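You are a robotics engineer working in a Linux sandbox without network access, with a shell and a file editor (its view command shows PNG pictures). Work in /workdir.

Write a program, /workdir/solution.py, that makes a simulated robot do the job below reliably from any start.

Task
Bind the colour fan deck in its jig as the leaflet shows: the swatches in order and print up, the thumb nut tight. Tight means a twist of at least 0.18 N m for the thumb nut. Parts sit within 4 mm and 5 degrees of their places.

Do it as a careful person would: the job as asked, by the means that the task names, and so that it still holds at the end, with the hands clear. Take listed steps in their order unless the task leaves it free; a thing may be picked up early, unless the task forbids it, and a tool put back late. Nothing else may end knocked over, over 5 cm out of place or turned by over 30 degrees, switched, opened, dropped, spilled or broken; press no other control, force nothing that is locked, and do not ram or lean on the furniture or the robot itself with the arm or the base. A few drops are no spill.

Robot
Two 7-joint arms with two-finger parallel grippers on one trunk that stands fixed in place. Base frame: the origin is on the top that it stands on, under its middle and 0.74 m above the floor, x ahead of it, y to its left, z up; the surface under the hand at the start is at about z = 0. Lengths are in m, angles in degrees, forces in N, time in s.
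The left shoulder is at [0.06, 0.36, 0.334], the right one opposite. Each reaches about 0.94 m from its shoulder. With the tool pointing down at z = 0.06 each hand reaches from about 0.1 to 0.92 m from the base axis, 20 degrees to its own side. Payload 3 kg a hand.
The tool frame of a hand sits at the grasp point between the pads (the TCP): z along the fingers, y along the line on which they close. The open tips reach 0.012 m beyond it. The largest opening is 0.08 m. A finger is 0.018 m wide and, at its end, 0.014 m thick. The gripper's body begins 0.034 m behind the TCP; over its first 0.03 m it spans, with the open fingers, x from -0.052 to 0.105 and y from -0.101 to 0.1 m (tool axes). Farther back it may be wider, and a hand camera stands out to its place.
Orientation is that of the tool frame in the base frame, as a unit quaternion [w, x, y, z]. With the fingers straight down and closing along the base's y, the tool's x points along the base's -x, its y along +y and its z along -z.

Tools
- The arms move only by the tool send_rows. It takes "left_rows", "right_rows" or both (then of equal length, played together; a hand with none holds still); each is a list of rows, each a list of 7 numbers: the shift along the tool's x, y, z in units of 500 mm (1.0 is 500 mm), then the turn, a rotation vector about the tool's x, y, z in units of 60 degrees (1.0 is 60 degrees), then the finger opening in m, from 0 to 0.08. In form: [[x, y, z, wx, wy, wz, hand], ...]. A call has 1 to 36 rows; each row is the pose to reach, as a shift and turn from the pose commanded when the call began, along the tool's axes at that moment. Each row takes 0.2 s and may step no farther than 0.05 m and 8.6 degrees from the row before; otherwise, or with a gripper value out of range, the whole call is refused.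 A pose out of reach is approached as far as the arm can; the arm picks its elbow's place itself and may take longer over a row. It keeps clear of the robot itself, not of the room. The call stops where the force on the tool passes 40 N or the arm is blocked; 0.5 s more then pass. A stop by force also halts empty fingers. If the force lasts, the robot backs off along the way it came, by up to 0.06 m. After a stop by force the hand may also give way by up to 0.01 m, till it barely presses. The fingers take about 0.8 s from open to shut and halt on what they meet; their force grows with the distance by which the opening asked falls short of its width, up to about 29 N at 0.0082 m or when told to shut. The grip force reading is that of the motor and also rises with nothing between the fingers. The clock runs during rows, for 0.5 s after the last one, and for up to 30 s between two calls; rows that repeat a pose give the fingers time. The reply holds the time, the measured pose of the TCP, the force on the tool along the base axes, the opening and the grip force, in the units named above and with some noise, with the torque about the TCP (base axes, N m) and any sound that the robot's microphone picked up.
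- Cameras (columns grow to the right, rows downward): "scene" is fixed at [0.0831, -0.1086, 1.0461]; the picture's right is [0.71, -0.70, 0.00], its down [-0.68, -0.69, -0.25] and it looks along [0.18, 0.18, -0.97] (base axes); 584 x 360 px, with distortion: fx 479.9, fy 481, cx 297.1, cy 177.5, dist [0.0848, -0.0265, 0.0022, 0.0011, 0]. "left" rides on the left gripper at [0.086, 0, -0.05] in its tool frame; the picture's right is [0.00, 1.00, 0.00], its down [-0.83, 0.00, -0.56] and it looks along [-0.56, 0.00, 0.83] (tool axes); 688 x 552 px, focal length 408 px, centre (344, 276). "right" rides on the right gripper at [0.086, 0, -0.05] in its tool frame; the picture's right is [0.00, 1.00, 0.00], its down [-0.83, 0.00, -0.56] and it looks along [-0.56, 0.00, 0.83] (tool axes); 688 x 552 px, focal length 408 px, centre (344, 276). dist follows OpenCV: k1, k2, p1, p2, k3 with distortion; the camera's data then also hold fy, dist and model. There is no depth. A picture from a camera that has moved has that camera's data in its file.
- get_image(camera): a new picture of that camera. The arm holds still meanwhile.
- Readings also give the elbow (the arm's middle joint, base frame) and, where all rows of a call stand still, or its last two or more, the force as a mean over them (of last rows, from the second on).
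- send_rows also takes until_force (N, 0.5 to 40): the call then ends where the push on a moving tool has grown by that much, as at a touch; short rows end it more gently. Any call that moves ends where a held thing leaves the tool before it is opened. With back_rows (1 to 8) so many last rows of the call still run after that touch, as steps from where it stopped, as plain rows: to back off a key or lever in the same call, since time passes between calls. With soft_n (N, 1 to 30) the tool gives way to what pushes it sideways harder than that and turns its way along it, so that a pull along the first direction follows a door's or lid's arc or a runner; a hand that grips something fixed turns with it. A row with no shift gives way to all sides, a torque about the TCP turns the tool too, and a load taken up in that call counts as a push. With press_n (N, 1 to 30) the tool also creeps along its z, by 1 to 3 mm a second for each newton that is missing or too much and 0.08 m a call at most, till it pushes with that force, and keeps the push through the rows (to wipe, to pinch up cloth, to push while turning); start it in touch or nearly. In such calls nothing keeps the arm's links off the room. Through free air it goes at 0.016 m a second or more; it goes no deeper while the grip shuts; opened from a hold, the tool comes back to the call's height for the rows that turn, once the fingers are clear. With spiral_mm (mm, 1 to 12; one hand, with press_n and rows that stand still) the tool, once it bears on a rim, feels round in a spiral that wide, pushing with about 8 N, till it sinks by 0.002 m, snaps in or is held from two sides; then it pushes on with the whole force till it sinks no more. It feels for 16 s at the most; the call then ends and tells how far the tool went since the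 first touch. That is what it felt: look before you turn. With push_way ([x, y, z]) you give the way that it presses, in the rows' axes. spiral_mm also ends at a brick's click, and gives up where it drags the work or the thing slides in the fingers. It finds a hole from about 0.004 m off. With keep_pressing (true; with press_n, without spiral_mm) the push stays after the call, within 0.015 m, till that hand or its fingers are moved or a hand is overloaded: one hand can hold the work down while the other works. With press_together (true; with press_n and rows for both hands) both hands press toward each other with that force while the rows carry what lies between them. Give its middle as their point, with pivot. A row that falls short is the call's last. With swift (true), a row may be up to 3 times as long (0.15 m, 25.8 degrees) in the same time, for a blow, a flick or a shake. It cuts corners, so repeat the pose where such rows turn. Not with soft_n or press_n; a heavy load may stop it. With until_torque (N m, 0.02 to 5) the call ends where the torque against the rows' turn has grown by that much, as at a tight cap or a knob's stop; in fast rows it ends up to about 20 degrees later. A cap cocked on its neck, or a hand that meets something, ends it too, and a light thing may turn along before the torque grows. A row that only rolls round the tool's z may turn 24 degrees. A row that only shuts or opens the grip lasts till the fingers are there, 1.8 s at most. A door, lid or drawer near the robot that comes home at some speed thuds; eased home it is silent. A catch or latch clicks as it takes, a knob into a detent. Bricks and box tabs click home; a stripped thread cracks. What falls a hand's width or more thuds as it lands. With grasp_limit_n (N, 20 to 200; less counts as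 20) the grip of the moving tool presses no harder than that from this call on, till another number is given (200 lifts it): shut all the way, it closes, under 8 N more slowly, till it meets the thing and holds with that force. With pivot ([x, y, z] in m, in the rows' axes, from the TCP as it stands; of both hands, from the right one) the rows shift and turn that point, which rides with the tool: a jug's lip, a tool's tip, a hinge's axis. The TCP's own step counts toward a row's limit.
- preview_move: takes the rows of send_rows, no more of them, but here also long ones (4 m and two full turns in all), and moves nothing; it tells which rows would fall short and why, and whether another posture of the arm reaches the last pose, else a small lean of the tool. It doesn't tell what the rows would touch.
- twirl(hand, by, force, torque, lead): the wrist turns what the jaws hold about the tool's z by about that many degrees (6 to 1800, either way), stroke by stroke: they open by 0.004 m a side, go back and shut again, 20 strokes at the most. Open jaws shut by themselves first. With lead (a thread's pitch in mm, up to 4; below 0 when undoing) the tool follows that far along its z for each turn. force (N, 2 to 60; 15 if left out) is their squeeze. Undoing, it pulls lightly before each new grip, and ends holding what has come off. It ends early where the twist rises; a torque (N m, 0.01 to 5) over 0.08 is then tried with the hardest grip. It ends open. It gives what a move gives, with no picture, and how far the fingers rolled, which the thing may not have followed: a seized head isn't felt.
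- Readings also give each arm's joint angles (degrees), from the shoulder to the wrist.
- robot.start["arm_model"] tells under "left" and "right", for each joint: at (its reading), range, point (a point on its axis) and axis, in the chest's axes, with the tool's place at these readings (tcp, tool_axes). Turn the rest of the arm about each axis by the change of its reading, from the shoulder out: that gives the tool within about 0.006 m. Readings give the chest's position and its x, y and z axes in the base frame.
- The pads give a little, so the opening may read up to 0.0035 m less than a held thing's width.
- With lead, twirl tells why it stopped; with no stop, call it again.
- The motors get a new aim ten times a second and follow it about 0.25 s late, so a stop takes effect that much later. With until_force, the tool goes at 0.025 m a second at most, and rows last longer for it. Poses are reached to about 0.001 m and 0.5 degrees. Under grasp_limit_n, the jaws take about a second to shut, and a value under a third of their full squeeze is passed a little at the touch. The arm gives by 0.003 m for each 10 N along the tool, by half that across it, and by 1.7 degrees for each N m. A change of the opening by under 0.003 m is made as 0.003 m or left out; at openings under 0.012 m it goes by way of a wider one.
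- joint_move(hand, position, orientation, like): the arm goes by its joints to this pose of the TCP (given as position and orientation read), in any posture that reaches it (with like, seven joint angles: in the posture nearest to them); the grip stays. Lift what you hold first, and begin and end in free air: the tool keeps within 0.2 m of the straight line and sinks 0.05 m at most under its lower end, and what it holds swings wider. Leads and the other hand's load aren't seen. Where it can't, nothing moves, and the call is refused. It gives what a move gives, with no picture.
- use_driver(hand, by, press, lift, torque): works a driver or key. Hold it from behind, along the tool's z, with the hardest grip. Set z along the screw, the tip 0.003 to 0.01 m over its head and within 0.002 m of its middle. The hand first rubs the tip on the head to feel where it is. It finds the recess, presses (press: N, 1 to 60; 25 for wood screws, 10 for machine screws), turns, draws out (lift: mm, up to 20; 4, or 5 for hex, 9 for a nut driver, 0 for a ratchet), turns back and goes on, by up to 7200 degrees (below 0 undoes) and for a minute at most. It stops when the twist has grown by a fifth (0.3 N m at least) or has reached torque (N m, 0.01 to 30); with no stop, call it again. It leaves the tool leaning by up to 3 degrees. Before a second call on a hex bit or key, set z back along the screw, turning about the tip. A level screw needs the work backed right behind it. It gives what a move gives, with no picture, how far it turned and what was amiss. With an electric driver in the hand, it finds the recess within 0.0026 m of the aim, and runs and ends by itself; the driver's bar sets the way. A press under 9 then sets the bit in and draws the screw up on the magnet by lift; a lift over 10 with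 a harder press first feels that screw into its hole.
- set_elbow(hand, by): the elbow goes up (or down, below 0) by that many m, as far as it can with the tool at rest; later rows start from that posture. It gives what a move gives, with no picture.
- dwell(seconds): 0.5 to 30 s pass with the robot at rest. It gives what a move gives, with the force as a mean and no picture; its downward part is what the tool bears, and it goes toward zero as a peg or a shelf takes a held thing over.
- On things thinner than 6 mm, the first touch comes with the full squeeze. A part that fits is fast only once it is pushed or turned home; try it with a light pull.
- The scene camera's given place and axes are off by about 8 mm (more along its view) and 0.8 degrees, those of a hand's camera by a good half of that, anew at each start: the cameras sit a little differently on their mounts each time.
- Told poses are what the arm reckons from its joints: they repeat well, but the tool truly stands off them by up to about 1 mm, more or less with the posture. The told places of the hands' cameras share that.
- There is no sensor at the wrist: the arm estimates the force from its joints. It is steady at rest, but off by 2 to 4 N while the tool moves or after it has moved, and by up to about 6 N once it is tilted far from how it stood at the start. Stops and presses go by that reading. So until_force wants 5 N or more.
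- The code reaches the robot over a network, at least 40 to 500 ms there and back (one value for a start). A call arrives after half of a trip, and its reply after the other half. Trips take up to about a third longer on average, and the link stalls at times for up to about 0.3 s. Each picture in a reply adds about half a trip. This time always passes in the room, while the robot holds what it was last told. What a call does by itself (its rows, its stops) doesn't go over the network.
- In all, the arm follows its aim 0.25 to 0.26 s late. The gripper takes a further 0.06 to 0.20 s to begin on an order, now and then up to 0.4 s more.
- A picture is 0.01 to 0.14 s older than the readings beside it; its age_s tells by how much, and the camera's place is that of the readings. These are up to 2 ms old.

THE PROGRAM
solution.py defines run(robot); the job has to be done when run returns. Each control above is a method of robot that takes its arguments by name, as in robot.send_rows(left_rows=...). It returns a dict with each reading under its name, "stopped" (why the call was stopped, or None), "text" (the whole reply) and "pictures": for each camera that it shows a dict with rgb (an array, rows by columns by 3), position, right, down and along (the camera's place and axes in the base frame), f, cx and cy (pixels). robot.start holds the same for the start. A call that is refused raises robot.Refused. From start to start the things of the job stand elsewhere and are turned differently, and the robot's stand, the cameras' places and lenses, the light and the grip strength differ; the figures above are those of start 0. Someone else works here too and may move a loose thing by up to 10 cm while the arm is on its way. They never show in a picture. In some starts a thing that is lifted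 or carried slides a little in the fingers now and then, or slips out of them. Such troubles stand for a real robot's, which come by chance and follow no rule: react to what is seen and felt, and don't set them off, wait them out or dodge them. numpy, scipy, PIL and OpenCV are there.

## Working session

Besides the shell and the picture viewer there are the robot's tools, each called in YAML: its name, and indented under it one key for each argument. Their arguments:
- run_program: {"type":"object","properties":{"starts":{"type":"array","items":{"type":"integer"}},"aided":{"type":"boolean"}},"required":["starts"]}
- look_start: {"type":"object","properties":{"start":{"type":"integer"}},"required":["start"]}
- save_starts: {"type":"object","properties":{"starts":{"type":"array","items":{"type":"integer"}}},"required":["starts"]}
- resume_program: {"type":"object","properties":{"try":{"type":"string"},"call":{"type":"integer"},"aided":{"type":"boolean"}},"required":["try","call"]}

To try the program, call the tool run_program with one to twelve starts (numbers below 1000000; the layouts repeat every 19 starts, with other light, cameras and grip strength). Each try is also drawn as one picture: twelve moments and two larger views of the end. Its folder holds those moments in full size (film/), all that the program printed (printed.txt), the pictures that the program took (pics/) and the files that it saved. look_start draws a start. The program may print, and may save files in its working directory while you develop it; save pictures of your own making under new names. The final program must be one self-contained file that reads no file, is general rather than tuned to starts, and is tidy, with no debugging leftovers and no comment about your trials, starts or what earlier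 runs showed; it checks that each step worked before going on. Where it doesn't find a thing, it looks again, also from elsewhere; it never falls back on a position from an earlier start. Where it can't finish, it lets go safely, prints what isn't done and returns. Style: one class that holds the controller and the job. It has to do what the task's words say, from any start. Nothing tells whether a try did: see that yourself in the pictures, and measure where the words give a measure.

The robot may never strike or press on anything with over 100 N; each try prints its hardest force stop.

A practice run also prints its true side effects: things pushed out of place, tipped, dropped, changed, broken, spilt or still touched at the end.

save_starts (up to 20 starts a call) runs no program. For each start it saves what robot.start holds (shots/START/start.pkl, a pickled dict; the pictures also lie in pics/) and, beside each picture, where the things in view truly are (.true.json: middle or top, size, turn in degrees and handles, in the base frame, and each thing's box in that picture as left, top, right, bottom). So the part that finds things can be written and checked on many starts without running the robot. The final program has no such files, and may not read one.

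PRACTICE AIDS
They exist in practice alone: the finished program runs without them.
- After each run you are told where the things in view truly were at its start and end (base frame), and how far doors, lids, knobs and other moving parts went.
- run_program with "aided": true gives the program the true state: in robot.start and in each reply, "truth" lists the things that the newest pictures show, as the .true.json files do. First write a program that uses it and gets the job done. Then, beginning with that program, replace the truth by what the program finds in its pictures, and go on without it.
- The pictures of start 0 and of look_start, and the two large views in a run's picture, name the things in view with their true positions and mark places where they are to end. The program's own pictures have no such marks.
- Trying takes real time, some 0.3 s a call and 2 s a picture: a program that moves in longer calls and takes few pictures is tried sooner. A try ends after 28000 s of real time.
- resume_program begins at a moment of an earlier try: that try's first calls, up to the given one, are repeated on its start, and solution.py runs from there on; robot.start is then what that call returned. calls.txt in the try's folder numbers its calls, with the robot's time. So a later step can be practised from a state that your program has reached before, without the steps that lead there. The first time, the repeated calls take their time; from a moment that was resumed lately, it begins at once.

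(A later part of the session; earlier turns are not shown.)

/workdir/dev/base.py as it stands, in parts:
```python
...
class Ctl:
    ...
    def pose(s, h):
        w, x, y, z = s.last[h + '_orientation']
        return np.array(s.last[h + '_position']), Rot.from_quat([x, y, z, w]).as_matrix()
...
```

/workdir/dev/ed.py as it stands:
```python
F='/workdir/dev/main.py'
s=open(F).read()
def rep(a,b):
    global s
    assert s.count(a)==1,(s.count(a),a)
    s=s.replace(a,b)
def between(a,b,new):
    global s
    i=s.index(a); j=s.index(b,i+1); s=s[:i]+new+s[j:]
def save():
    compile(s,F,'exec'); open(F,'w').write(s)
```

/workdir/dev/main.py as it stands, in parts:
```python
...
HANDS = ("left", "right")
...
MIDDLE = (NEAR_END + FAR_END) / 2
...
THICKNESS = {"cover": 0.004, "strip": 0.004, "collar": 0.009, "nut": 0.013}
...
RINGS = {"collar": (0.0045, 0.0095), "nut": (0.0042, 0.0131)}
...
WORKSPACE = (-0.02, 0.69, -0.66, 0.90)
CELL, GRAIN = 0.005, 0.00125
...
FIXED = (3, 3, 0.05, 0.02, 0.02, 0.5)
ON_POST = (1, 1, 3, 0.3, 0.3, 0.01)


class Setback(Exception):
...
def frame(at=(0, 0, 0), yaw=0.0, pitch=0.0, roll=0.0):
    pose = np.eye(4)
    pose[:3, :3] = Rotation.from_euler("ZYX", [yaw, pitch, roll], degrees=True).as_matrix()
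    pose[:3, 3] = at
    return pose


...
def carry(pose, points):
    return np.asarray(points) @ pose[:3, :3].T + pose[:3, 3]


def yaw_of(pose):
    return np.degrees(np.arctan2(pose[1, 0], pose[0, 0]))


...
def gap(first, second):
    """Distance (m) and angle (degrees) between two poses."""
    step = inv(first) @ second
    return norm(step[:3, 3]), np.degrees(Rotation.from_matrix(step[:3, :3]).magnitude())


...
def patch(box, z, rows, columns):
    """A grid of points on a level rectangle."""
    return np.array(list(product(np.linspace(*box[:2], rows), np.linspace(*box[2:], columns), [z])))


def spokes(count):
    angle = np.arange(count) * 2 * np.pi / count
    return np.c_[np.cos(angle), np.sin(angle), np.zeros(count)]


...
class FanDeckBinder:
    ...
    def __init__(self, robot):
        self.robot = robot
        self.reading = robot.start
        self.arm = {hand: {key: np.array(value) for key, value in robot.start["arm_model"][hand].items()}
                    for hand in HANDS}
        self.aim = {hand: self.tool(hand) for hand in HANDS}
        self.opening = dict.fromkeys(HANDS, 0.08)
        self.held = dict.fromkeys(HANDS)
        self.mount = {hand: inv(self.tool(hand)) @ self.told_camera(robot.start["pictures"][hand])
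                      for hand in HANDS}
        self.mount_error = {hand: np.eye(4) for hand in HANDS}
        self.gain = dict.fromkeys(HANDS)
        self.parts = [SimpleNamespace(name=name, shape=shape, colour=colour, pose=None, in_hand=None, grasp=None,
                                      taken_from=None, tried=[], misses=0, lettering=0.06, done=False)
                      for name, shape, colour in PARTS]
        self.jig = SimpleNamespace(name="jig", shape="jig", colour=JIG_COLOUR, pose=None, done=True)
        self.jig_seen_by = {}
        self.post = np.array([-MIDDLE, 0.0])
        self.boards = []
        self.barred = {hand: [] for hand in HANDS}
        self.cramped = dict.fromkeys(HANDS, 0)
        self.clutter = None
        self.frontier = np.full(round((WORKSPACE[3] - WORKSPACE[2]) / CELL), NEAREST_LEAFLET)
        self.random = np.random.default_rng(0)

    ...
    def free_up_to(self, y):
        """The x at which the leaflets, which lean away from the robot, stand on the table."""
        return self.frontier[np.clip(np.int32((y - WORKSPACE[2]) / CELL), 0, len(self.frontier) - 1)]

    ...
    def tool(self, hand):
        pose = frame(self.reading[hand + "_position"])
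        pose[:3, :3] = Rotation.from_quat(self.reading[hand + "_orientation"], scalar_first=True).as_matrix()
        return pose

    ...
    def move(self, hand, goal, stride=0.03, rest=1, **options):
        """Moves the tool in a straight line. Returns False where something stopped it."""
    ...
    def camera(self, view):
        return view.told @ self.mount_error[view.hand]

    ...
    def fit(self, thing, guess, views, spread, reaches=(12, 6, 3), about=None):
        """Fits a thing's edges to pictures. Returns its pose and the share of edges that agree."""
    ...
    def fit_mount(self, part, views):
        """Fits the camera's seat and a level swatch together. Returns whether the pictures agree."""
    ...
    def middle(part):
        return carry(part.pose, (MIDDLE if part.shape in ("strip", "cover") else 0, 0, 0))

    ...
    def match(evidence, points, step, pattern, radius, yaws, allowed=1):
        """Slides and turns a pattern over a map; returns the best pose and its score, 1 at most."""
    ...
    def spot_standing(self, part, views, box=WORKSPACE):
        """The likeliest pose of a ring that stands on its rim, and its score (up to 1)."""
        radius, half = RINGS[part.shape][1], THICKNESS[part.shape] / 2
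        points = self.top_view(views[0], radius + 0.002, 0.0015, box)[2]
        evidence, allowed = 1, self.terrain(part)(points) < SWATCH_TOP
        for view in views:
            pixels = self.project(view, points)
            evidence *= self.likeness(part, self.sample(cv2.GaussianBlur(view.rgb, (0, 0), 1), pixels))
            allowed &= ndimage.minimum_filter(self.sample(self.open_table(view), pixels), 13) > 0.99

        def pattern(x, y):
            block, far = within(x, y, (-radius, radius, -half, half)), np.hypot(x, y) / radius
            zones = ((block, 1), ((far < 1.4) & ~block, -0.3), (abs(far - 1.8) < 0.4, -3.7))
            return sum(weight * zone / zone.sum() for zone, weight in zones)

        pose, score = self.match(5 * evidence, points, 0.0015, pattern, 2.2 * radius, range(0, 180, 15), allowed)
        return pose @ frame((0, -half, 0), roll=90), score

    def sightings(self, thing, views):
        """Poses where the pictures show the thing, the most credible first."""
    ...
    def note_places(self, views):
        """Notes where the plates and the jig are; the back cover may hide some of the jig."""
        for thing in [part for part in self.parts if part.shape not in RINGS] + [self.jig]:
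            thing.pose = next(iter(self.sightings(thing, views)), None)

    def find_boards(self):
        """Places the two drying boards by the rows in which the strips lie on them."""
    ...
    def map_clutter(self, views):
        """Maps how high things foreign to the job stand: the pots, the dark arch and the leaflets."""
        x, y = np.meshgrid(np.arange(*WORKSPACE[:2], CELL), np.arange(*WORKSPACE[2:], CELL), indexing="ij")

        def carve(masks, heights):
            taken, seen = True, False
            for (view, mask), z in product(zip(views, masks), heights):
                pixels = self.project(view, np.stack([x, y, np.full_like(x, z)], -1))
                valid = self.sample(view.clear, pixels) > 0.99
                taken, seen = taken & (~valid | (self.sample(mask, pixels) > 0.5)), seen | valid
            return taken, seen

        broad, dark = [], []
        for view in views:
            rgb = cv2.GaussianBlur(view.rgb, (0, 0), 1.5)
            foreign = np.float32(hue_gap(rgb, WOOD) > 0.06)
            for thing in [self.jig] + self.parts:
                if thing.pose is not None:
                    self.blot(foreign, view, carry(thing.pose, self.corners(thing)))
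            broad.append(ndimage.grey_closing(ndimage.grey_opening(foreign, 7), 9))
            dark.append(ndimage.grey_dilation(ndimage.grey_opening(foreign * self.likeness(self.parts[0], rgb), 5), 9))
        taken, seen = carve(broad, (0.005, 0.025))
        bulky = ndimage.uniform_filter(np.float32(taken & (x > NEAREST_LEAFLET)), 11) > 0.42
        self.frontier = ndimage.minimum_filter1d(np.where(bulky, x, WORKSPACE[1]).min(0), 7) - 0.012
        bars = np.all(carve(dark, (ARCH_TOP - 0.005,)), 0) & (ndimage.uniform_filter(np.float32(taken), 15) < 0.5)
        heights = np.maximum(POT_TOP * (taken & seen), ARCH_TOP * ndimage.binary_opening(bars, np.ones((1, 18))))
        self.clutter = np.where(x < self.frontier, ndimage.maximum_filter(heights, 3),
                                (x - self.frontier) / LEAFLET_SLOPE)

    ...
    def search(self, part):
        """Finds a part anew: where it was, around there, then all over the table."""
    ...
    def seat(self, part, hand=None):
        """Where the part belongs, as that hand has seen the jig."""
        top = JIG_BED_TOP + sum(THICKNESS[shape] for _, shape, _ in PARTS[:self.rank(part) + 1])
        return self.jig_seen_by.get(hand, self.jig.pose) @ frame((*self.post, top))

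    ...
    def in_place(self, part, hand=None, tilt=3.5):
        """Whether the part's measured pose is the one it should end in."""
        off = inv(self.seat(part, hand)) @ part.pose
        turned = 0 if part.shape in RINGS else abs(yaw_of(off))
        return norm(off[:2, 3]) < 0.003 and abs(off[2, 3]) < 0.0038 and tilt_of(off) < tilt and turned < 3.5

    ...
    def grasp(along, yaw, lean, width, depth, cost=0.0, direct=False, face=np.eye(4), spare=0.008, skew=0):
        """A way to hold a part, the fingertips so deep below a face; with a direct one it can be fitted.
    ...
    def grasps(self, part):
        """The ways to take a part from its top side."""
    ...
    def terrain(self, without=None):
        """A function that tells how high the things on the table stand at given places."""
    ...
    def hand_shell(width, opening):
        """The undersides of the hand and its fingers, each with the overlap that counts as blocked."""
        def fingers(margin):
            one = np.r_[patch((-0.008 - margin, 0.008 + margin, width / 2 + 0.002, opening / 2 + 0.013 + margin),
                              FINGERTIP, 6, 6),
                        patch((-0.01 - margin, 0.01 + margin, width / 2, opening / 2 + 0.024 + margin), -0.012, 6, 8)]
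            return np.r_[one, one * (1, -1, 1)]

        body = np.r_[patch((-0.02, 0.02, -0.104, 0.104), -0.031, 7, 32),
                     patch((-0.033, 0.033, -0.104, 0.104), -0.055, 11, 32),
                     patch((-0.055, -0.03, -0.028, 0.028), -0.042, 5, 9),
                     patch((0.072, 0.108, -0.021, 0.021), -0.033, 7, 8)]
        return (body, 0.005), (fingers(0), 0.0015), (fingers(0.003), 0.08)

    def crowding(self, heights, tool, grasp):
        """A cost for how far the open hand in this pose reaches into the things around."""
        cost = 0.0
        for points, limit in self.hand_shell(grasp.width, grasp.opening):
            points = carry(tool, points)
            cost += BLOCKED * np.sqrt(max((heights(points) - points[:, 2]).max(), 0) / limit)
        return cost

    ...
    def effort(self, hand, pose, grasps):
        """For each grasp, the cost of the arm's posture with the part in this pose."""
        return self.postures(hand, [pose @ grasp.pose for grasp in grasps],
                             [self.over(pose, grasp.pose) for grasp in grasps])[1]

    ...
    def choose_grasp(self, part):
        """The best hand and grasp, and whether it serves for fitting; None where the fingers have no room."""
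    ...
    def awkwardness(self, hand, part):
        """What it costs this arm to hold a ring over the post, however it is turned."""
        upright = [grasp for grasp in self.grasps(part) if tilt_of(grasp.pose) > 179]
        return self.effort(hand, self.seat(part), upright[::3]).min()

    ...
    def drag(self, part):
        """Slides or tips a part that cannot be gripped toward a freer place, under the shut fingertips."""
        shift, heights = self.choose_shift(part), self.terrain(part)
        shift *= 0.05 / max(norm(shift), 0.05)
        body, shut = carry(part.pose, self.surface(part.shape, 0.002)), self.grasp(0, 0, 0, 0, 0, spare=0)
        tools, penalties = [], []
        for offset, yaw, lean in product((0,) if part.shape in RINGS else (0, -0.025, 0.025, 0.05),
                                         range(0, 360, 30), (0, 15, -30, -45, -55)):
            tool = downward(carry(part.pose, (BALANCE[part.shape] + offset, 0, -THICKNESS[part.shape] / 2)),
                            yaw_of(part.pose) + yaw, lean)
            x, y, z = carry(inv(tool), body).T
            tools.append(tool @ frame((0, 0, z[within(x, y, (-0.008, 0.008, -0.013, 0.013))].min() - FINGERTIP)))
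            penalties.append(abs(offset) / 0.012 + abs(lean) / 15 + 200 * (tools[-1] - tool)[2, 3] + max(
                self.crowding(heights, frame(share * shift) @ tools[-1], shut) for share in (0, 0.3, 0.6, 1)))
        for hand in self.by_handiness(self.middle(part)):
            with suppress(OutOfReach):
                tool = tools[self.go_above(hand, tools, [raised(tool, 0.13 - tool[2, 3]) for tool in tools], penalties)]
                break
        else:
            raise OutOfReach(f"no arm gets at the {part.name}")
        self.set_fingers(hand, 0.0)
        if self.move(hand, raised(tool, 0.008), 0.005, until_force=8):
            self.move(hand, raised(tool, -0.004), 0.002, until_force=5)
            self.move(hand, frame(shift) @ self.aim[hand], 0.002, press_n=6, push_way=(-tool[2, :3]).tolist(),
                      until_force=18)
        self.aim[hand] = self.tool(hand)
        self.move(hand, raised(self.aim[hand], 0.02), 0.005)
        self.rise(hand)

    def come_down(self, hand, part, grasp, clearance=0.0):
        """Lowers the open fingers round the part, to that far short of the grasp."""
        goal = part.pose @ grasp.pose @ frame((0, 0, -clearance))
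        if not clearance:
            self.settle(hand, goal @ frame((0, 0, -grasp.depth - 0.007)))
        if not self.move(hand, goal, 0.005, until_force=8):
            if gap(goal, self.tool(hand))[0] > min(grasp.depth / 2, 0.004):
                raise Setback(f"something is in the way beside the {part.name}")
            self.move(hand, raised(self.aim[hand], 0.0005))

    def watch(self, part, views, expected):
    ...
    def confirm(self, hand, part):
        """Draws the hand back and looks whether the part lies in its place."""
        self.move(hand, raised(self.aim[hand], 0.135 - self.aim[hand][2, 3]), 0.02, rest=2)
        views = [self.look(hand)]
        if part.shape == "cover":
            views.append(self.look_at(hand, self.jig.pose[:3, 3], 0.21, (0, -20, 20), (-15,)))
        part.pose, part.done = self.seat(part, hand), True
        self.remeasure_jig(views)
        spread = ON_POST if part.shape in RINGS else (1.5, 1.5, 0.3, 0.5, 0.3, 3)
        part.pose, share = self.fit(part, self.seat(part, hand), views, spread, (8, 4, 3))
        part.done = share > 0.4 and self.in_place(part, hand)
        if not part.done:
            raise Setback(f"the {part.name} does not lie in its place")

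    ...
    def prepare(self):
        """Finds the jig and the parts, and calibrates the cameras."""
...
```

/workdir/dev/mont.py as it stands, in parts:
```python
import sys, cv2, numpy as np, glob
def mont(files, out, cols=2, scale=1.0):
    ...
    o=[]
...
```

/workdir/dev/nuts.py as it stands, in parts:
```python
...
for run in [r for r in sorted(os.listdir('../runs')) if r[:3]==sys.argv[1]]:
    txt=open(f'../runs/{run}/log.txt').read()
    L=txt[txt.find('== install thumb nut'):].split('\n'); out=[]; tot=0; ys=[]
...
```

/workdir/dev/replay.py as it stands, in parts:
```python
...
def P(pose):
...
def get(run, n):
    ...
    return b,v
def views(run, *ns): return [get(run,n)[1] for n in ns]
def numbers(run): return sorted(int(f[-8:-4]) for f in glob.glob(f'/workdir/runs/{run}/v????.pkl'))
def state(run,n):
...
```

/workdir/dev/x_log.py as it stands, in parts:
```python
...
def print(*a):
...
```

```bash
cd /workdir/dev; cat > offline.py <<'E'
"""Replays prepare() of an unaided run from its pics."""
import json,glob,re
from replay import *
def pictures(run):
    fs=sorted(glob.glob(f'/workdir/runs/{run}/pics/*.json'),key=lambda f:int(re.search(r'/(\d+)_[lrs][a-z]+\.json',f).group(1)))
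    out=[]
    for f in fs:
        if 'scene' in f: continue
        d=json.load(open(f)); d['file']=f[:-5]+'.png'; d['hand']='left' if 'left' in f else 'right'; out.append(d)
    return out
def load(d):
    d=dict(d); d['rgb']=cv2.imread(d['file'])[...,::-1].copy(); return d
def binder(run, like):
    b0,_=get(like,numbers(like)[0]); ps=pictures(run)
    class R:
        def get_image(s,camera): return {'pictures':{camera:load(s.next)}}
    b0.robot=R(); b0.gain=dict.fromkeys(HANDS)
    def look(d):
        b0.robot.next=d; b0.reading[d['hand']+'_opening']=0.08; return b0.look(d['hand'])
    return b0,ps[2:],look
def prepared(run, like):
    b,ps,look=binder(run,like)
    vs=[look(d) for d in ps[:6]]; b.note_places(vs); k=6
    for hand in HANDS:
        cal=[]
        while ps[k]['hand']==hand and len(cal)<5: cal.append(look(ps[k])); k+=1
        part=min((p for p in b.parts[1:9] if p.pose is not None),key=lambda p:norm((b.middle(p)-cal[0].tool[:3,3])[:2]))
        b.fit_mount(part,cal)
    b.note_places(vs); b.find_boards(); b.map_clutter(vs)
    for p in b.parts:
        if p.shape in RINGS: p.pose=next(iter(b.sightings(p,vs)),None)
    b.map_clutter(vs)
    return b,vs,ps,look
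def clutter_picture(b,scale=3):
    h=b.terrain(); x,y=np.meshgrid(np.arange(*WORKSPACE[:2],CELL/scale),np.arange(*WORKSPACE[2:],CELL/scale),indexing='ij')
    return cv2.applyColorMap(np.uint8(np.clip(h(np.stack([x,y],-1))/0.12,0,1)*255),cv2.COLORMAP_TURBO)[::-1,::-1].copy()
E
python3 - <<'E'
from offline import *
b,vs,ps,look=prepared('042_start1017','043_start1017')
b2=state('043_start1017',72)
for bb in (b,b2): print(P(bb.parts[-1].pose), [round(float(bb.free_up_to(np.array(y))),3) for y in np.arange(-0.6,-0.25,0.025)])
a=np.r_[clutter_picture(b),clutter_picture(b2)]
im=cv2.imread(ps[1]['file']); im=cv2.copyMakeBorder(im,0,a.shape[0]-im.shape[0],0,0,0)
cv2.imwrite('/tmp/a.png',np.c_['1',a,im])
E
```

```text
[554.9 -408.9 15.0 | 0.0 -0.0 -0.0] [0.573, 0.578, 0.583, 0.608, 0.678, 0.678, 0.678, 0.678, 0.678, 0.678, 0.503, 0.493, 0.493, 0.493]
[554.9 -408.0 15.0 | -0.0 -0.0 0.0] [0.573, 0.578, 0.583, 0.608, 0.678, 0.678, 0.678, 0.678, 0.678, 0.678, 0.508, 0.493, 0.493, 0.498]
```

View /tmp/a.png

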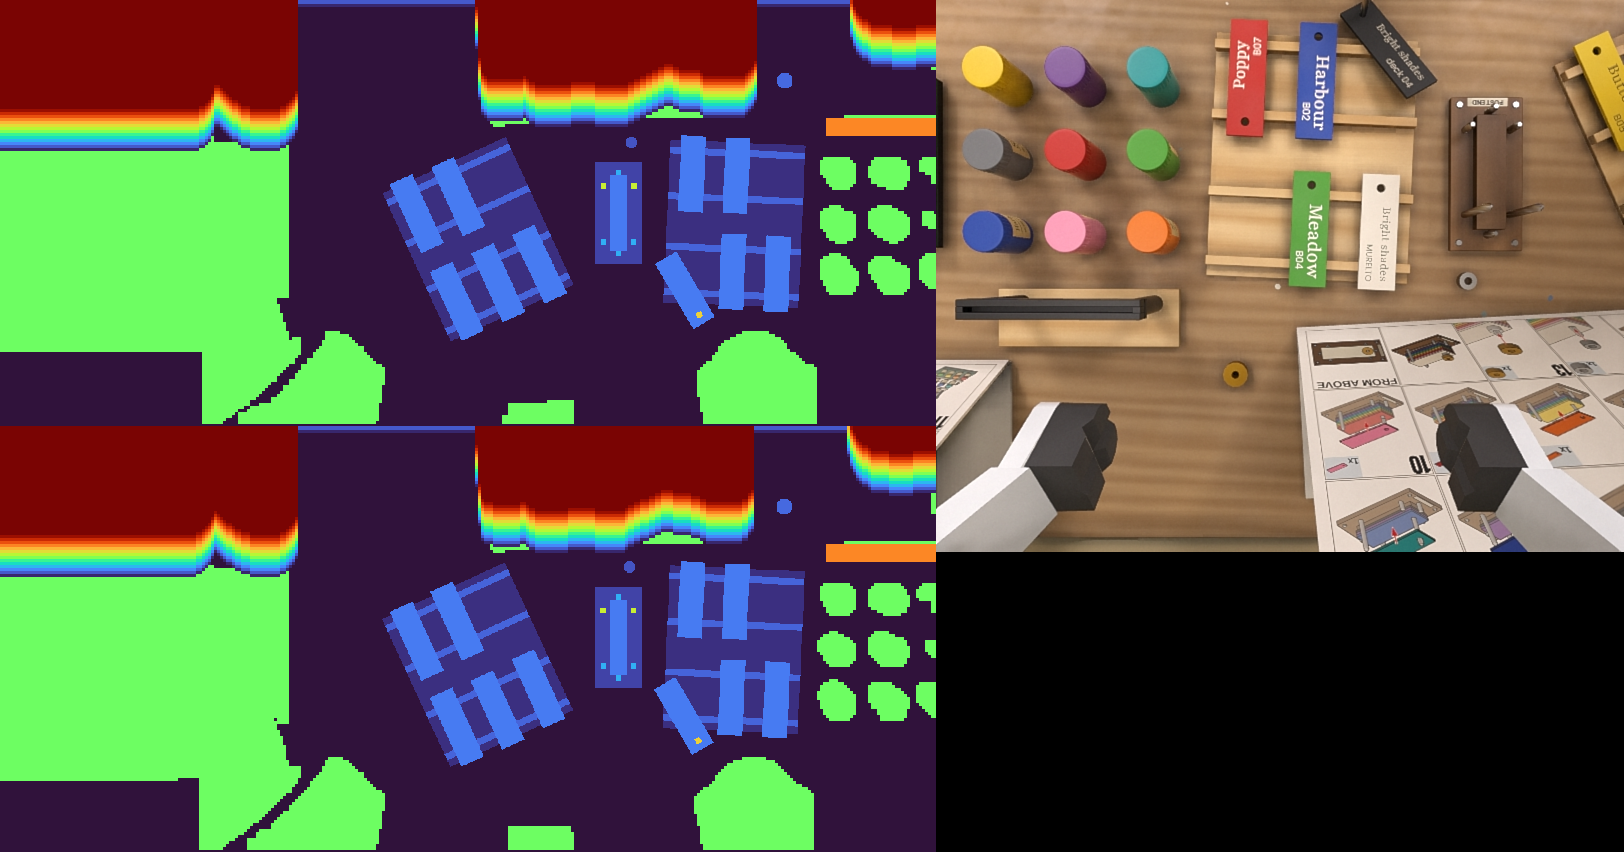

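```bash
cd /workdir/dev; python3 - <<'E'
from offline import *
b,vs,ps,look=prepared('042_start1017','043_start1017')
b2=state('043_start1017',561)
import copy
b3=copy.deepcopy(b2); b3.clutter,b3.frontier=b.clutter,b.frontier
pickle.dump((b.clutter,b.frontier),open('/tmp/cl1017.pkl','wb'))
for bb in (b2,b3):
    nut=bb.parts[-1]; nut.pose=frame((0.5565,-0.4072,0.013)); h=bb.terrain(nut)
    gs=bb.grasps(nut); cr=np.array([bb.crowding(h,nut.pose@g.pose,g) for g in gs]); ef=bb.effort('right',nut.pose,gs)
    print(bb.awkwardness('right',nut))
    for g,c,e in zip(gs,cr,ef):
        if c<8: print(P(g.pose),'%.1f %.1f %.1f'%(g.cost,c,e))
    ch=bb.choose_grasp(nut); print('->',ch and P(ch[1].pose))
E
```

```text
1.9325595370746127
[0.0 0.0 1.5 | -105.0 10.0 -180.0] 1.2 0.0 0.2
[0.0 0.0 1.5 | -90.0 10.0 180.0] 1.2 0.0 0.2
[-5.8 -1.6 1.9 | 15.0 -45.0 180.0] 5.6 4.2 1.9
[-5.2 -3.0 1.9 | 30.0 -45.0 180.0] 5.6 0.5 1.2
[-4.2 -4.2 1.9 | 45.0 -45.0 180.0] 5.6 0.5 0.9
[-3.0 -5.2 1.9 | 60.0 -45.0 180.0] 5.6 0.5 0.7
[-1.6 -5.8 1.9 | 75.0 -45.0 180.0] 5.6 0.5 0.6
[-0.0 -6.0 1.9 | 90.0 -45.0 180.0] 5.6 0.5 0.5
-> [0.0 0.0 1.5 | -90.0 10.0 180.0]
1.9325595370746127
[-5.8 -1.6 1.9 | 15.0 -45.0 180.0] 5.6 4.2 1.9
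[-5.2 -3.0 1.9 | 30.0 -45.0 180.0] 5.6 0.5 1.2
[-4.2 -4.2 1.9 | 45.0 -45.0 180.0] 5.6 0.5 0.9
[-3.0 -5.2 1.9 | 60.0 -45.0 180.0] 5.6 0.5 0.7
[-1.6 -5.8 1.9 | 75.0 -45.0 180.0] 5.6 0.5 0.6
[-0.0 -6.0 1.9 | 90.0 -45.0 180.0] 5.6 0.5 0.5
-> [-0.0 -6.0 1.9 | 90.0 -45.0 180.0]
```

```bash
cd /workdir/dev; python3 - <<'E'
from offline import *
b,v=get('043_start1017',567)
print(list(b.T))
for k in b.T:
    if 'arch' in k or 'leaf' in k or 'sign' in k: print(b.T[k])
b,vs,ps,look=prepared('042_start1017','043_start1017')
v=vs[1]
def ground(px,z=0):
    c=b.camera(v); r=c[:3,:3]@np.r_[(np.array(px)-v.centre)/v.focal,1]; return (c[:3,3]+r*(z-c[2,3])/r[2]).round(3)
print('leaflet corner',ground((1298-936,327)), 'stand back',ground((1306-936,497)), 'edge at 0.1', ground((1312-936,480),0.09), ground((1321-936,550),0.12))
print('2nd leaflet corner',ground((1010-936,361)))
print('arch end',ground((1145-936,309),0.089),ground((956-936,309),0.089), 'base', ground((1178-936,290),0.012), ground((1000-936,345),0.012))
ys=np.arange(-0.56,-0.32,0.01); print(np.c_[ys,b.free_up_to(ys)].T)
T=pickle.load(open('truth.pkl','rb'))
print(type(T), list(T)[:3])
for l in range(19):
    t=T[l]; t={x['name']:x for x in t} if isinstance(t,list) else t
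    a=np.array(t['sign arch']['centre'] if isinstance(t['sign arch'],dict) else t['sign arch'])[:2]; j=a+(-0.144,0.439)
    g=lambda n:(np.array(t[n]['centre'] if isinstance(t[n],dict) else t[n])[:2]-j).round(3) if n in t else None
    print(l,j.round(3),'nut',g('thumb nut'),'collar',g('spacer collar'),'cover',g('back cover'))
E
```

```text
['back cover', 'purple swatch', 'blue swatch', 'teal swatch', 'green swatch', 'yellow swatch', 'orange swatch', 'red swatch', 'pink swatch', 'front cover', 'spacer collar', 'thumb nut', 'sign arch', 'orange tester pot', 'arch holder', 'pink tester pot', 'ribbed drying board', 'green tester pot', 'leaflet', 'teal tester pot', 'purple tester pot']
{'name': 'sign arch', 'centre': [0.479, -0.57, 0.048], 'size': [0.17, 0.019, 0.08], 'yaw': -90.0, 'tilt': 0, 'foot_top_z': [0.008, 0.088]}
{'name': 'arch holder', 'centre': [0.495, -0.57, 0.011], 'size': [0.2, 0.064, 0.021], 'yaw': -90.0, 'tilt': 0, 'foot_top_z': [0.0, 0.021]}
{'name': 'leaflet', 'centre': [0.59, -0.124, 0.133], 'size': [0.42, 0.193, 0.265], 'yaw': -87.0, 'tilt': 0, 'foot_top_z': [0.0, 0.265]}
leaflet corner [ 0.505 -0.339  0.   ] stand back [ 0.697 -0.33   0.   ] edge at 0.1 [ 0.632 -0.33   0.09 ] [ 0.676 -0.325  0.12 ]
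2nd leaflet corner [ 0.544 -0.665  0.   ]
arch end [ 0.477 -0.482  0.089] [ 0.478 -0.655  0.089] base [ 0.463 -0.472  0.012] [ 0.524 -0.668  0.012]
[[-0.56  -0.55  -0.54  -0.53  -0.52  -0.51  -0.5   -0.49  -0.48  -0.47  -0.46  -0.45  -0.44  -0.43  -0.42  -0.41  -0.4   -0.39  -0.38  -0.37  -0.36  -0.35  -0.34  -0.33  -0.32 ]
 [ 0.578  0.578  0.588  0.598  0.623  0.678  0.678  0.678  0.678  0.678  0.678  0.678  0.678  0.678  0.678  0.678  0.678  0.678  0.678  0.678  0.518  0.503  0.493  0.493  0.493]]
<class 'dict'> [0, 1, 2]
0 [ 0.335 -0.031] nut [ 0.129 -0.253] collar [-0.003  0.341] cover [0.056 0.067]
1 [ 0.285 -0.131] nut [ 0.198 -0.27 ] collar [-0.172  0.107] cover [-0.153  0.033]
2 [0.335 0.369] nut [-0.276 -0.217] collar [-0.119  0.026] cover [-0.109 -0.026]
3 [ 0.335 -0.131] nut [ 0.113 -0.259] collar [0.131 0.086] cover [ 0.079 -0.056]
4 [ 0.335 -0.031] nut [ 0.209 -0.235] collar [0.119 0.375] cover [-0.03   0.068]
5 [ 0.335 -0.131] nut [0.083 0.101] collar [0.165 0.135] cover [-0.136 -0.016]
6 [0.335 0.019] nut [-0.197 -0.234] collar [ 0.177 -0.019] cover [-0.092 -0.1  ]
7 [ 0.335 -0.081] nut [-0.178 -0.18 ] collar [0.102 0.131] cover [ 0.129 -0.034]
8 [0.285 0.069] nut [-0.143  0.086] collar [-0.236  0.141] cover [ 0.083 -0.05 ]
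9 [ 0.335 -0.131] nut [ 0.011 -0.061] collar [-0.139  0.24 ] cover [-0.157 -0.112]
10 [ 0.335 -0.131] nut [ 0.221 -0.276] collar [ 0.118 -0.02 ] cover [-0.141 -0.111]
11 [ 0.335 -0.081] nut [ 0.116 -0.015] collar [0.21 0.31] cover [-0.2   0.03]
12 [ 0.335 -0.081] nut [ 0.069 -0.255] collar [-0.206 -0.037] cover [-0.125 -0.036]
13 [ 0.335 -0.031] nut [0.166 0.033] collar [-0.052  0.068] cover [-0.167  0.051]
14 [ 0.335 -0.031] nut [ 0.14  -0.003] collar [0.064 0.053] cover [-0.214  0.149]
15 [0.335 0.019] nut [ 0.087 -0.274] collar [0.133 0.305] cover [0.03  0.105]
16 [ 0.335 -0.131] nut [ 0.064 -0.269] collar [ 0.144 -0.006] cover [-0.07  -0.105]
17 [ 0.335 -0.131] nut [ 0.244 -0.296] collar [-0.131 -0.   ] cover [0.033 0.073]
18 [ 0.285 -0.031] nut [ 0.149 -0.046] collar [0.146 0.143] cover [-0.126 -0.035]
```

```bash
cd /workdir/dev; python3 - <<'E'
from ed import *
rep("""        self.frontier = ndimage.minimum_filter1d(np.where(bulky, x, WORKSPACE[1]).min(0), 7) - 0.012
""","""        frontier = np.where(bulky, x, WORKSPACE[1]).min(0) - 0.012
        self.frontier = ndimage.maximum_filter1d(ndimage.minimum_filter1d(frontier, 13), 11)
""")
save()
E
python3 - <<'E'
from offline import *
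import os
for run in sorted(os.listdir('../runs')):
    if run[:3] not in ('038','041','043','039'): continue
    ns=numbers(run)
    sts=sorted(glob.glob(f'../runs/{run}/state*.bin'))
    if not sts: continue
    b=state(run,int(sts[0][-8:-4])); T=get(run,ns[-1])[0].T
    if 'leaflet' not in T: print(run,'no leaflet'); continue
    L=T['leaflet']; F=frame((*L['centre'][:2],0),L['yaw']); c=carry(F,[(s*0.21,t*L['size'][1]/2,0) for s in(-1,1) for t in (-1,1)]); c=c[np.argsort(c[:,0])[:2]]; c=c[np.argsort(c[:,1])]
    out=[]
    for k in range(2):
        if k: b.map_clutter(views(run,*ns[:6]))
        line=np.linspace(c[0],c[1],80); front=(line[:,0]-b.free_up_to(line[:,1]))
        side=[next((d for d in range(0,150) if b.free_up_to(np.array(cc[1]+s*d/1000))>cc[0]+0.04),999) for cc,s in zip(c,(-1,1))]
        out.append('front %3.0f..%3.0f side %s'%(front.min()*1000,front.max()*1000,side))
    print(run,L['centre'][:2],*out,sep=' | ')
E
```

```text
038_start38 | [0.638, -0.011] | front -19.. 14 side [16, 20] | front -19.. 14 side [6, 10]
038_start41 | [0.623, -0.095] | front -41.. 13 side [15, 21] | front -16.. 13 side [6, 10]
038_start44 | [0.639, 0.02] | front -40.. 14 side [10, 31] | front -60.. 14 side [0, 21]
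038_start47 | [0.639, -0.13] | front -15.. 15 side [16, 20] | front -10.. 15 side [6, 10]
038_start48 | [0.59, -0.125] | front -49.. 16 side [16, 21] | front -16.. 15 side [6, 11]
038_start49 | [0.622, -0.079] | front -16.. 16 side [15, 26] | front -14.. 16 side [5, 16]
038_start50 | [0.598, -0.067] | front -74.. 15 side [15, 26] | front -44.. 15 side [5, 16]
038_start51 | [0.636, -0.092] | front -15.. 17 side [15, 21] | front -27.. 17 side [5, 11]
038_start54 | [0.637, -0.123] | front -15.. 14 side [19, 22] | front  -7.. 14 side [9, 12]
038_start55 | [0.62, -0.133] | front -46.. 14 side [15, 17] | front -34.. 13 side [5, 7]
038_start56 | [0.593, 0.011] | front -42.. 13 side [17, 14] | front -17.. 13 side [7, 4]
039_start59 | [0.621, 0.356] | front -16.. 18 side [8, 28] | front -41.. 18 side [0, 18]
039_start64 | [0.644, -0.051] | front -10.. 15 side [15, 21] | front -15.. 14 side [5, 11]
039_start74 | [0.62, -0.133] | front -45.. 13 side [20, 17] | front -16.. 12 side [10, 7]
041_start58 | [0.566, -0.118] | front  -6.. 14 side [19, 22] | front  -7.. 13 side [9, 12]
041_start60 | [0.623, -0.095] | front -46.. 13 side [15, 21] | front -41.. 13 side [6, 10]
041_start61 | [0.618, -0.01] | front -108.. 14 side [0, 12] | front -123.. 13 side [0, 2]
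041_start62 | [0.633, -0.195] | front  -9.. 14 side [17, 24] | front -14.. 14 side [7, 14]
041_start63 | [0.639, 0.02] | front -15.. 14 side [5, 31] | front -55.. 14 side [0, 21]
041_start65 | [0.589, 0.07] | front -16.. 14 side [1, 30] | front -66.. 14 side [0, 20]
041_start66 | [0.639, -0.13] | front -15.. 15 side [16, 25] | front -10.. 15 side [6, 15]
041_start71 | [0.636, 0.008] | front -17.. 14 side [9, 28] | front -44.. 13 side [0, 18]
041_start72 | [0.634, 0.118] | front -19.. 15 side [7, 30] | front -46.. 14 side [0, 20]
041_start73 | [0.637, -0.123] | front -15.. 17 side [14, 22] | front -11.. 17 side [4, 12]
043_start1009 | [0.633, 0.346] | front -39.. 24 side [3, 46] | front -120.. 23 side [0, 36]
043_start1017 | [0.59, -0.124] | front -16.. 16 side [17, 20] | front -11.. 15 side [7, 10]
```

```bash
cd /workdir/dev; python3 - <<'E'
from ed import *
rep("ndimage.minimum_filter1d(frontier, 13), 11)","ndimage.minimum_filter1d(frontier, 13), 9)")
rep('''        """The undersides of the hand and its fingers, each with the overlap that counts as blocked."""''',
    '''        """Points on the hand with its wrist and on the fingers, each set with the overlap that counts as blocked."""''')
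rep("width / 2 + 0.002, opening / 2 + 0.013 + margin)","width / 2 + 0.002, opening / 2 + 0.013 + margin)")
rep("""                     patch((-0.033, 0.033, -0.104, 0.104), -0.055, 11, 32),
""","""                     patch((-0.033, 0.033, -0.104, 0.104), -0.055, 11, 32),
                     patch((-0.033, 0.033, -0.104, 0.104), -0.075, 2, 32),
                     patch((-0.033, 0.033, -0.104, 0.104), -0.095, 2, 32),
""")
rep("""        return (body, 0.005), (fingers(0), 0.0015), (fingers(0.003), 0.08)
""","""        wrist = np.concatenate([0.05 * spokes(24) - (0, 0, back) for back in np.arange(0.09, 0.2, 0.01)])
        return (np.r_[body, wrist], 0.005), (fingers(0), 0.0015), (fingers(0.003), 0.08)
""")
save()
E
python3 - <<'E'
from offline import *
import os
def show(run,b):
    nut=b.parts[-1]; h=b.terrain(nut)
    gs=b.grasps(nut); cr=np.array([b.crowding(h,nut.pose@g.pose,g) for g in gs]); ef=b.effort('right',nut.pose,gs)
    print(run,P(nut.pose),' '.join('%.0f/%.0f:%.1f+%.1f'%(yaw_of(g.pose)+180,-np.degrees(np.arcsin(g.pose[2,0])),c,e) for g,c,e in zip(gs,cr,ef) if c<4 and np.isfinite(e))[:420])
b2=state('043_start1017',561)
b,vs,ps,look=prepared('042_start1017','043_start1017'); b2.clutter,b2.frontier=b.clutter,b.frontier; b2.parts[-1].pose=frame((0.5565,-0.4072,0.013)); show('042',b2)
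for run in ('043_start1017','041_start58','041_start61','038_start48','038_start55','039_start74'):
    sts=sorted(glob.glob(f'../runs/{run}/state*.bin')); b=state(run,int(sts[0][-8:-4])); b.map_clutter(views(run,*numbers(run)[:6]))
    b.parts[-1].pose[2,3]=0.013
    for p in b.parts[:-1]: p.pose=None
    show(run,b)
E
```

```text
042 [556.5 -407.2 13.0 | 0.0 0.0 0.0] 75/10:0.0+0.2 90/10:0.0+0.2
043_start1017 [554.9 -408.0 13.0 | -0.0 -0.0 0.0] 75/10:0.0+0.2 90/0:0.0+0.5 90/10:0.0+0.2
041_start58 [483.9 -401.8 13.0 | 0.0 -0.0 -0.0] 15/0:3.5+0.6 15/10:0.0+0.2 30/0:0.0+0.0 30/10:0.0+0.3 90/0:0.0+0.1 90/10:0.0+0.3 105/0:0.0+0.0 105/10:0.0+0.2 195/0:3.5+0.8 195/-18:0.0+1.8 285/0:0.4+0.1 285/-18:0.0+0.3
041_start61 [543.9 -266.9 13.0 | -0.0 -0.0 0.0] 45/10:3.8+0.2 60/0:0.0+0.0 60/10:0.0+0.2 75/10:0.0+0.3 90/10:0.0+0.2 105/10:3.8+0.2 270/-18:2.4+0.6 270/-33:0.4+0.6 270/-45:0.5+0.6 285/-18:0.0+0.4 285/-33:0.4+0.5
038_start48 [556.8 -407.3 13.0 | -0.0 -0.0 0.0] 75/10:0.0+0.2 90/10:0.0+0.2 210/-33:1.8+1.1
038_start55 [578.9 -426.5 13.0 | -0.0 0.0 0.0] 60/0:0.0+0.0 60/10:0.0+0.2 75/0:0.0+0.5 75/10:0.0+0.4 90/0:0.0+0.7 90/10:0.0+0.8 225/-33:0.4+0.9
039_start74 [580.4 -427.5 13.0 | 0.0 0.0 0.0] 60/0:0.0+0.1 60/10:0.0+0.2 75/0:0.0+0.6 75/10:0.0+0.5 90/0:0.0+0.8 90/10:0.0+0.9 210/-18:0.0+0.6
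```

```bash
cd /workdir/dev; python3 - <<'E'
from ed import *
rep("""ON_POST = (1, 1, 3, 0.3, 0.3, 0.01)
""","""ON_POST = (1, 1, 3, 0.3, 0.3, 0.01)
ON_STACK = (1.5, 1.5, 0.3, 0.5, 0.3, 3)
""")
rep("""        spread = ON_POST if part.shape in RINGS else (1.5, 1.5, 0.3, 0.5, 0.3, 3)
""","""        spread = ON_POST if part.shape in RINGS else ON_STACK
""")
rep('''        """The likeliest pose of a ring that stands on its rim, and its score (up to 1)."""
''','''        """The likeliest pose of a ring that has come to stand on its rim in handling, and its score (up to 1)."""
        if part.taken_from is None:
            return None, 0.0
''')
rep("""        shift *= 0.05 / max(norm(shift), 0.05)
""","""        shift *= 0.05 / max(norm(shift), 0.05)
        part.taken_from = part.pose
""")
rep("""                      until_force=18)
        self.aim[hand] = self.tool(hand)
""","""                      until_force=18)
        else:
            self.barred[hand].append(tool)
        self.aim[hand] = self.tool(hand)
""")
rep("""        if not self.move(hand, goal, 0.005, until_force=8):
            if gap(goal, self.tool(hand))[0] > min(grasp.depth / 2, 0.004):
""","""        if not self.move(hand, goal, 0.005, until_force=8):
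            if clearance:
                self.barred[hand].append(part.pose @ grasp.pose)
            if gap(goal, self.tool(hand))[0] > min(grasp.depth / 2, 0.004):
""")
save()
E
grep -n "INSPECTED\|mend\|SETBACK\|== inst" ../runs/043_start1009/log.txt | sed -n 12,40p | cut -c1-150
grep -n "v\[463, 466\]\|v\[489, 492\]" ../runs/043_start1009/log.txt | cut -c1-170
```

```text
577:== install green swatch call 270 clock 393.6 real 285 cpu 45
629:== install yellow swatch call 298 clock 432.6 real 316 cpu 47
682:== install orange swatch call 327 clock 472.8 real 347 cpu 50
730:== install red swatch call 352 clock 505.7 real 374 cpu 53
782:== install pink swatch call 381 clock 548.0 real 407 cpu 55
835:== install front cover call 410 clock 585.9 real 435 cpu 57
891:== install spacer collar call 438 clock 622.6 real 462 cpu 59
906:  INSPECTED spacer collar [433.2 -653.7 11.5 | 165.0 -0.0 90.0] view 445
929:  INSPECTED spacer collar [433.8 -654.5 11.5 | 135.0 -0.0 90.0] view 457
942:  INSPECTED front cover False view 466
970:  INSPECTED spacer collar [431.0 -652.6 11.5 | 165.0 -0.0 90.0] view 483
983:  INSPECTED front cover [378.4 369.3 61.8 | -180.0 5.1 -179.2] view 492
994:  INSPECTED pink swatch False view 498
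995:== install front cover call 498 clock 716.5 real 509 cpu 64
1086:  INSPECTED front cover False view 545
1100:  INSPECTED front cover [535.1 253.1 20.5 | -87.4 1.0 -89.8] view 554
1110:  INSPECTED pink swatch False view 560
1131:  INSPECTED front cover [542.1 175.7 59.3 | 92.3 1.7 124.3] view 574
1141:  INSPECTED pink swatch False view 580
1163:  INSPECTED front cover False view 594
1178:  INSPECTED front cover [541.8 180.5 63.3 | 91.8 4.4 122.4] view 603
1188:  INSPECTED pink swatch False view 609
1209:  INSPECTED front cover [542.9 179.1 60.5 | 92.6 1.4 123.4] view 623
1219:  INSPECTED pink swatch False view 629
1240:  INSPECTED front cover [539.5 261.3 60.4 | -84.6 9.3 -128.7] view 643
1250:  INSPECTED pink swatch False view 649
1271:  INSPECTED front cover False view 663
1285:  INSPECTED front cover [544.8 176.1 61.2 | 92.7 1.8 123.2] view 672
1295:  INSPECTED pink swatch False view 678
940:  fit front cover v[463, 466] [306.2 369.2 61.4 | 1.4 16.4 1.8] share 0.43 moved 44.5 mm 17.6 deg vs truth [16.2  1.4 -9.9]
941:  fit front cover v[463, 466] [279.8 370.4 60.7 | -2.1 -7.8 -13.9] share 0.39 moved 5.4 mm 12.0 deg vs truth [-7.9 -0.8  9.2]
981:  fit front cover v[489, 492] [306.5 369.2 61.5 | 1.5 16.5 1.8] share 0.43 moved 44.6 mm 17.7 deg vs truth [ 16.4   1.4 -10. ]
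982:  fit front cover v[489, 492] [283.5 369.4 57.4 | 0.0 -5.1 -0.8] share 0.64 moved 7.3 mm 3.6 deg vs truth [-4.1  0.4  3.6]
```

```bash
cd /workdir/dev; python3 - <<'E'
from offline import *
import os
for run in sorted(os.listdir('../runs')):
    f=f'../runs/{run}/log.txt'
    if not os.path.exists(f) or run[:3]<'027': continue
    ns=numbers(run); seen=set()
    for l in open(f):
        m=re.match(r'  INSPECTED (\w+ \w+) (.*) view (\d+)',l)
        if not m: continue
        n=int(m.group(3))
        if n not in ns: continue
        try: b,v=get(run,n)
        except Exception as e: continue
        part=next(p for p in b.parts if p.name==m.group(1))
        if not part.done: continue
        key=(part.name,m.group(2)[:4])
        if key in seen: continue
        seen.add(key)
        vs=views(run,ns[ns.index(n)-1],n)
        if not hasattr(b,'jig_seen_by'): b.jig_seen_by={}
        pose,share=b.fit(part,b.seat(part,v.hand),vs,ON_POST if part.shape in RINGS else ON_STACK,(8,4,3))
        t=b.T.get(part.name); s=carry(b.seat(part),(MIDDLE if part.shape in('strip','cover') else 0,0,-THICKNESS[part.shape]/2))
        part.pose=pose
        print(run,n,part.name,m.group(2)[:44],'| share %.2f'%share,b.in_place(part,v.hand),'true off',((t['centre']-s)*1000).round(),t.get('tilt'))
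E
```

```text
028_start10 255 purple swatch [287.8 -129.7 27.1 | 0.1 0.3 -0.9] | share 0.93 True true off [-1.  2.  0.] 0
028_start10 369 blue swatch [288.1 -129.3 30.5 | -0.1 0.1 -1.0] | share 0.92 True true off [-1.  2.  0.] 0
028_start10 389 blue swatch [287.9 -129.3 30.5 | -0.1 0.1 -1.0] | share 0.91 True true off [-1.  2.  0.] 0
028_start10 603 teal swatch [288.1 -130.5 34.6 | 0.0 0.1 -1.2] | share 0.94 True true off [-1.  1.  0.] 0
028_start10 692 yellow swatch [289.1 -130.3 38.8 | -0.2 -2.1 -0.7] | share 0.69 True true off [-1.  1.  0.] 0
028_start10 784 red swatch [288.5 -129.7 49.7 | -0.5 0.2 0.0] | share 0.81 True true off [-1.  1.  0.] 0
028_start10 847 pink swatch [287.7 -130.2 53.5 | 0.3 -0.5 -0.5] | share 0.87 True true off [-2.  1.  0.] 0
028_start9 301 teal swatch [285.8 -130.0 35.6 | -0.2 0.9 0.8] | share 0.90 True true off [-1. -0.  0.] 0
028_start9 408 green swatch [286.8 -131.1 40.3 | 0.2 1.5 -0.2] | share 0.86 True true off [ 1. -1.  0.] 0
028_start9 476 green swatch [287.0 -131.3 39.5 | 0.2 1.1 -0.2] | share 0.93 True true off [ 1. -1.  0.] 0
028_start9 625 yellow swatch [287.0 -130.5 42.5 | -0.1 0.0 -2.9] | share 0.81 True true off [1. 1. 0.] 0
028_start9 788 red swatch [286.8 -130.3 50.4 | -0.6 0.7 -0.5] | share 0.95 True true off [1. 0. 0.] 0
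028_start9 846 pink swatch [286.9 -130.7 54.5 | -0.0 0.5 -2.5] | share 0.84 True true off [ 1. -0.  0.] 0
028_start9 966 front cover [286.3 -130.1 58.2 | 0.3 0.2 -0.6] | share 0.93 True true off [1. 1. 0.] 0
028_start9 1030 spacer collar False | share 0.62 True true off [ 2.  0. -0.] 180Traceback (most recent call last):
  File "<stdin>", line 24, in <module>
TypeError: 'NoneType' object is not subscriptable
```

```bash
cd /workdir/dev; python3 - <<'E'
from offline import *
import os
for run in sorted(os.listdir('../runs')):
    f=f'../runs/{run}/log.txt'
    if not os.path.exists(f) or run[:3]<'029': continue
    ns=numbers(run); seen=set()
    for l in open(f):
        m=re.match(r'  INSPECTED (\w+ \w+) (.*) view (\d+)',l)
        if not m: continue
        n=int(m.group(3))
        if n not in ns: continue
        try: b,v=get(run,n)
        except Exception as e: continue
        part=next(p for p in b.parts if p.name==m.group(1))
        if not part.done: continue
        key=(part.name,m.group(2)[:3])
        if key in seen: continue
        seen.add(key)
        vs=views(run,ns[ns.index(n)-1],n)
        if not hasattr(b,'jig_seen_by'): b.jig_seen_by={}
        pose,share=b.fit(part,b.seat(part,v.hand),vs,ON_POST if part.shape in RINGS else ON_STACK,(8,4,3))
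        t=b.T.get(part.name); s=carry(b.seat(part),(MIDDLE if part.shape in('strip','cover') else 0,0,-THICKNESS[part.shape]/2))
        part.pose=pose
        print(run,n,part.name[:6],m.group(2)[:5],'| %.2f'%share,b.in_place(part,v.hand),t and ((t['centre']-s)*1000).round(),t and t.get('tilt'))
E
```

```text
031_start10 905 pink s [287. | 0.82 True None None
032_start20 221 purple [237. | 0.94 True [-0.  1.  0.] 0
032_start20 404 orange [238. | 0.83 True [-0. -1.  0.] 0
032_start21 215 blue s [287. | 0.93 True [ 1.  0. -0.] 0
032_start21 651 spacer [287. | 0.84 True [ 1.  0. -1.] 0
032_start24 424 spacer [288. | 0.55 True [-0.  0. -1.] 0
032_start26 460 spacer [287. | 0.56 True [ 1. -0. -1.] 0
032_start34 198 blue s [287. | 0.78 True [ 1. -1.  0.] 0
032_start34 383 orange [288. | 0.84 True [-1. -2.  0.] 0
032_start34 545 spacer [288. | 0.62 True [ 1. -2. -0.] 0
034_start26 439 spacer [287. | 0.54 True [ 1. -0. -1.] 0
038_start38 421 spacer [287. | 0.53 True [ 0. -0. -0.] 0
038_start41 399 front  [288. | 0.90 True [-1. -0. -0.] 0
038_start41 480 spacer [288. | 0.58 True [-1.  0. -1.] 180
038_start44 400 front  [287. | 0.98 True [1. 1. 0.] 0
038_start48 239 purple [288. | 0.80 True [ 1.  1. -0.] 0
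038_start48 488 front  [289. | 0.86 True [1. 1. 0.] 0
038_start49 346 orange [287. | 0.85 True [-0. -0.  0.] 0
038_start49 408 red sw [287. | 0.72 True [-1. -0.  0.] 0
038_start54 165 purple [287. | 0.91 True [-2.  1.  0.] 0
038_start55 468 spacer [288. | 0.65 True [ 1. -0. -1.] 0
038_start56 220 blue s [236. | 0.90 True [-1. -0.  0.] 0
039_start59 242 blue s [285. | 0.89 True [-1.  0.  0.] 0
039_start64 451 spacer [287. | 0.62 True [ 0.  1. -1.] 0
041_start58 179 purple [236. | 0.93 True [ 1.  0. -0.] 0
041_start58 357 orange [236. | 0.89 True [-0. -0. -0.] 0
041_start58 470 front  [236. | 0.97 True [ 1. -0. -0.] 0
041_start58 531 spacer [236. | 0.33 True [ 0. -0. -1.] 0
041_start63 211 blue s [287. | 0.94 True [ 1.  1. -0.] 0
041_start72 214 blue s [287. | 0.91 True [ 1. -1. -0.] 0
041_start72 360 orange [288. | 0.81 True [-0. -0. -0.] 0
041_start72 458 pink s [288. | 0.97 True [ 2. -1.  0.] 0
041_start73 198 purple [286. | 0.94 True [1. 0. 0.] 0
041_start73 515 spacer [286. | 0.51 True [-0.  1. -0.] 0
043_start1009 216 blue s [287. | 0.90 True [-1. -1.  0.] 0
043_start1009 466 front  False | 0.99 True [ 0. -1.  0.] 0
043_start1009 492 front  [378. | 0.99 True [ 0. -1.  0.] 0
043_start1009 498 pink s False | 0.00 True [ 0. -1.  0.] 0
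043_start1017 211 purple [288. | 0.93 True [-1.  3. -0.] 0
043_start1017 471 front  [289. | 0.97 True [-1.  2.  0.] 0
```

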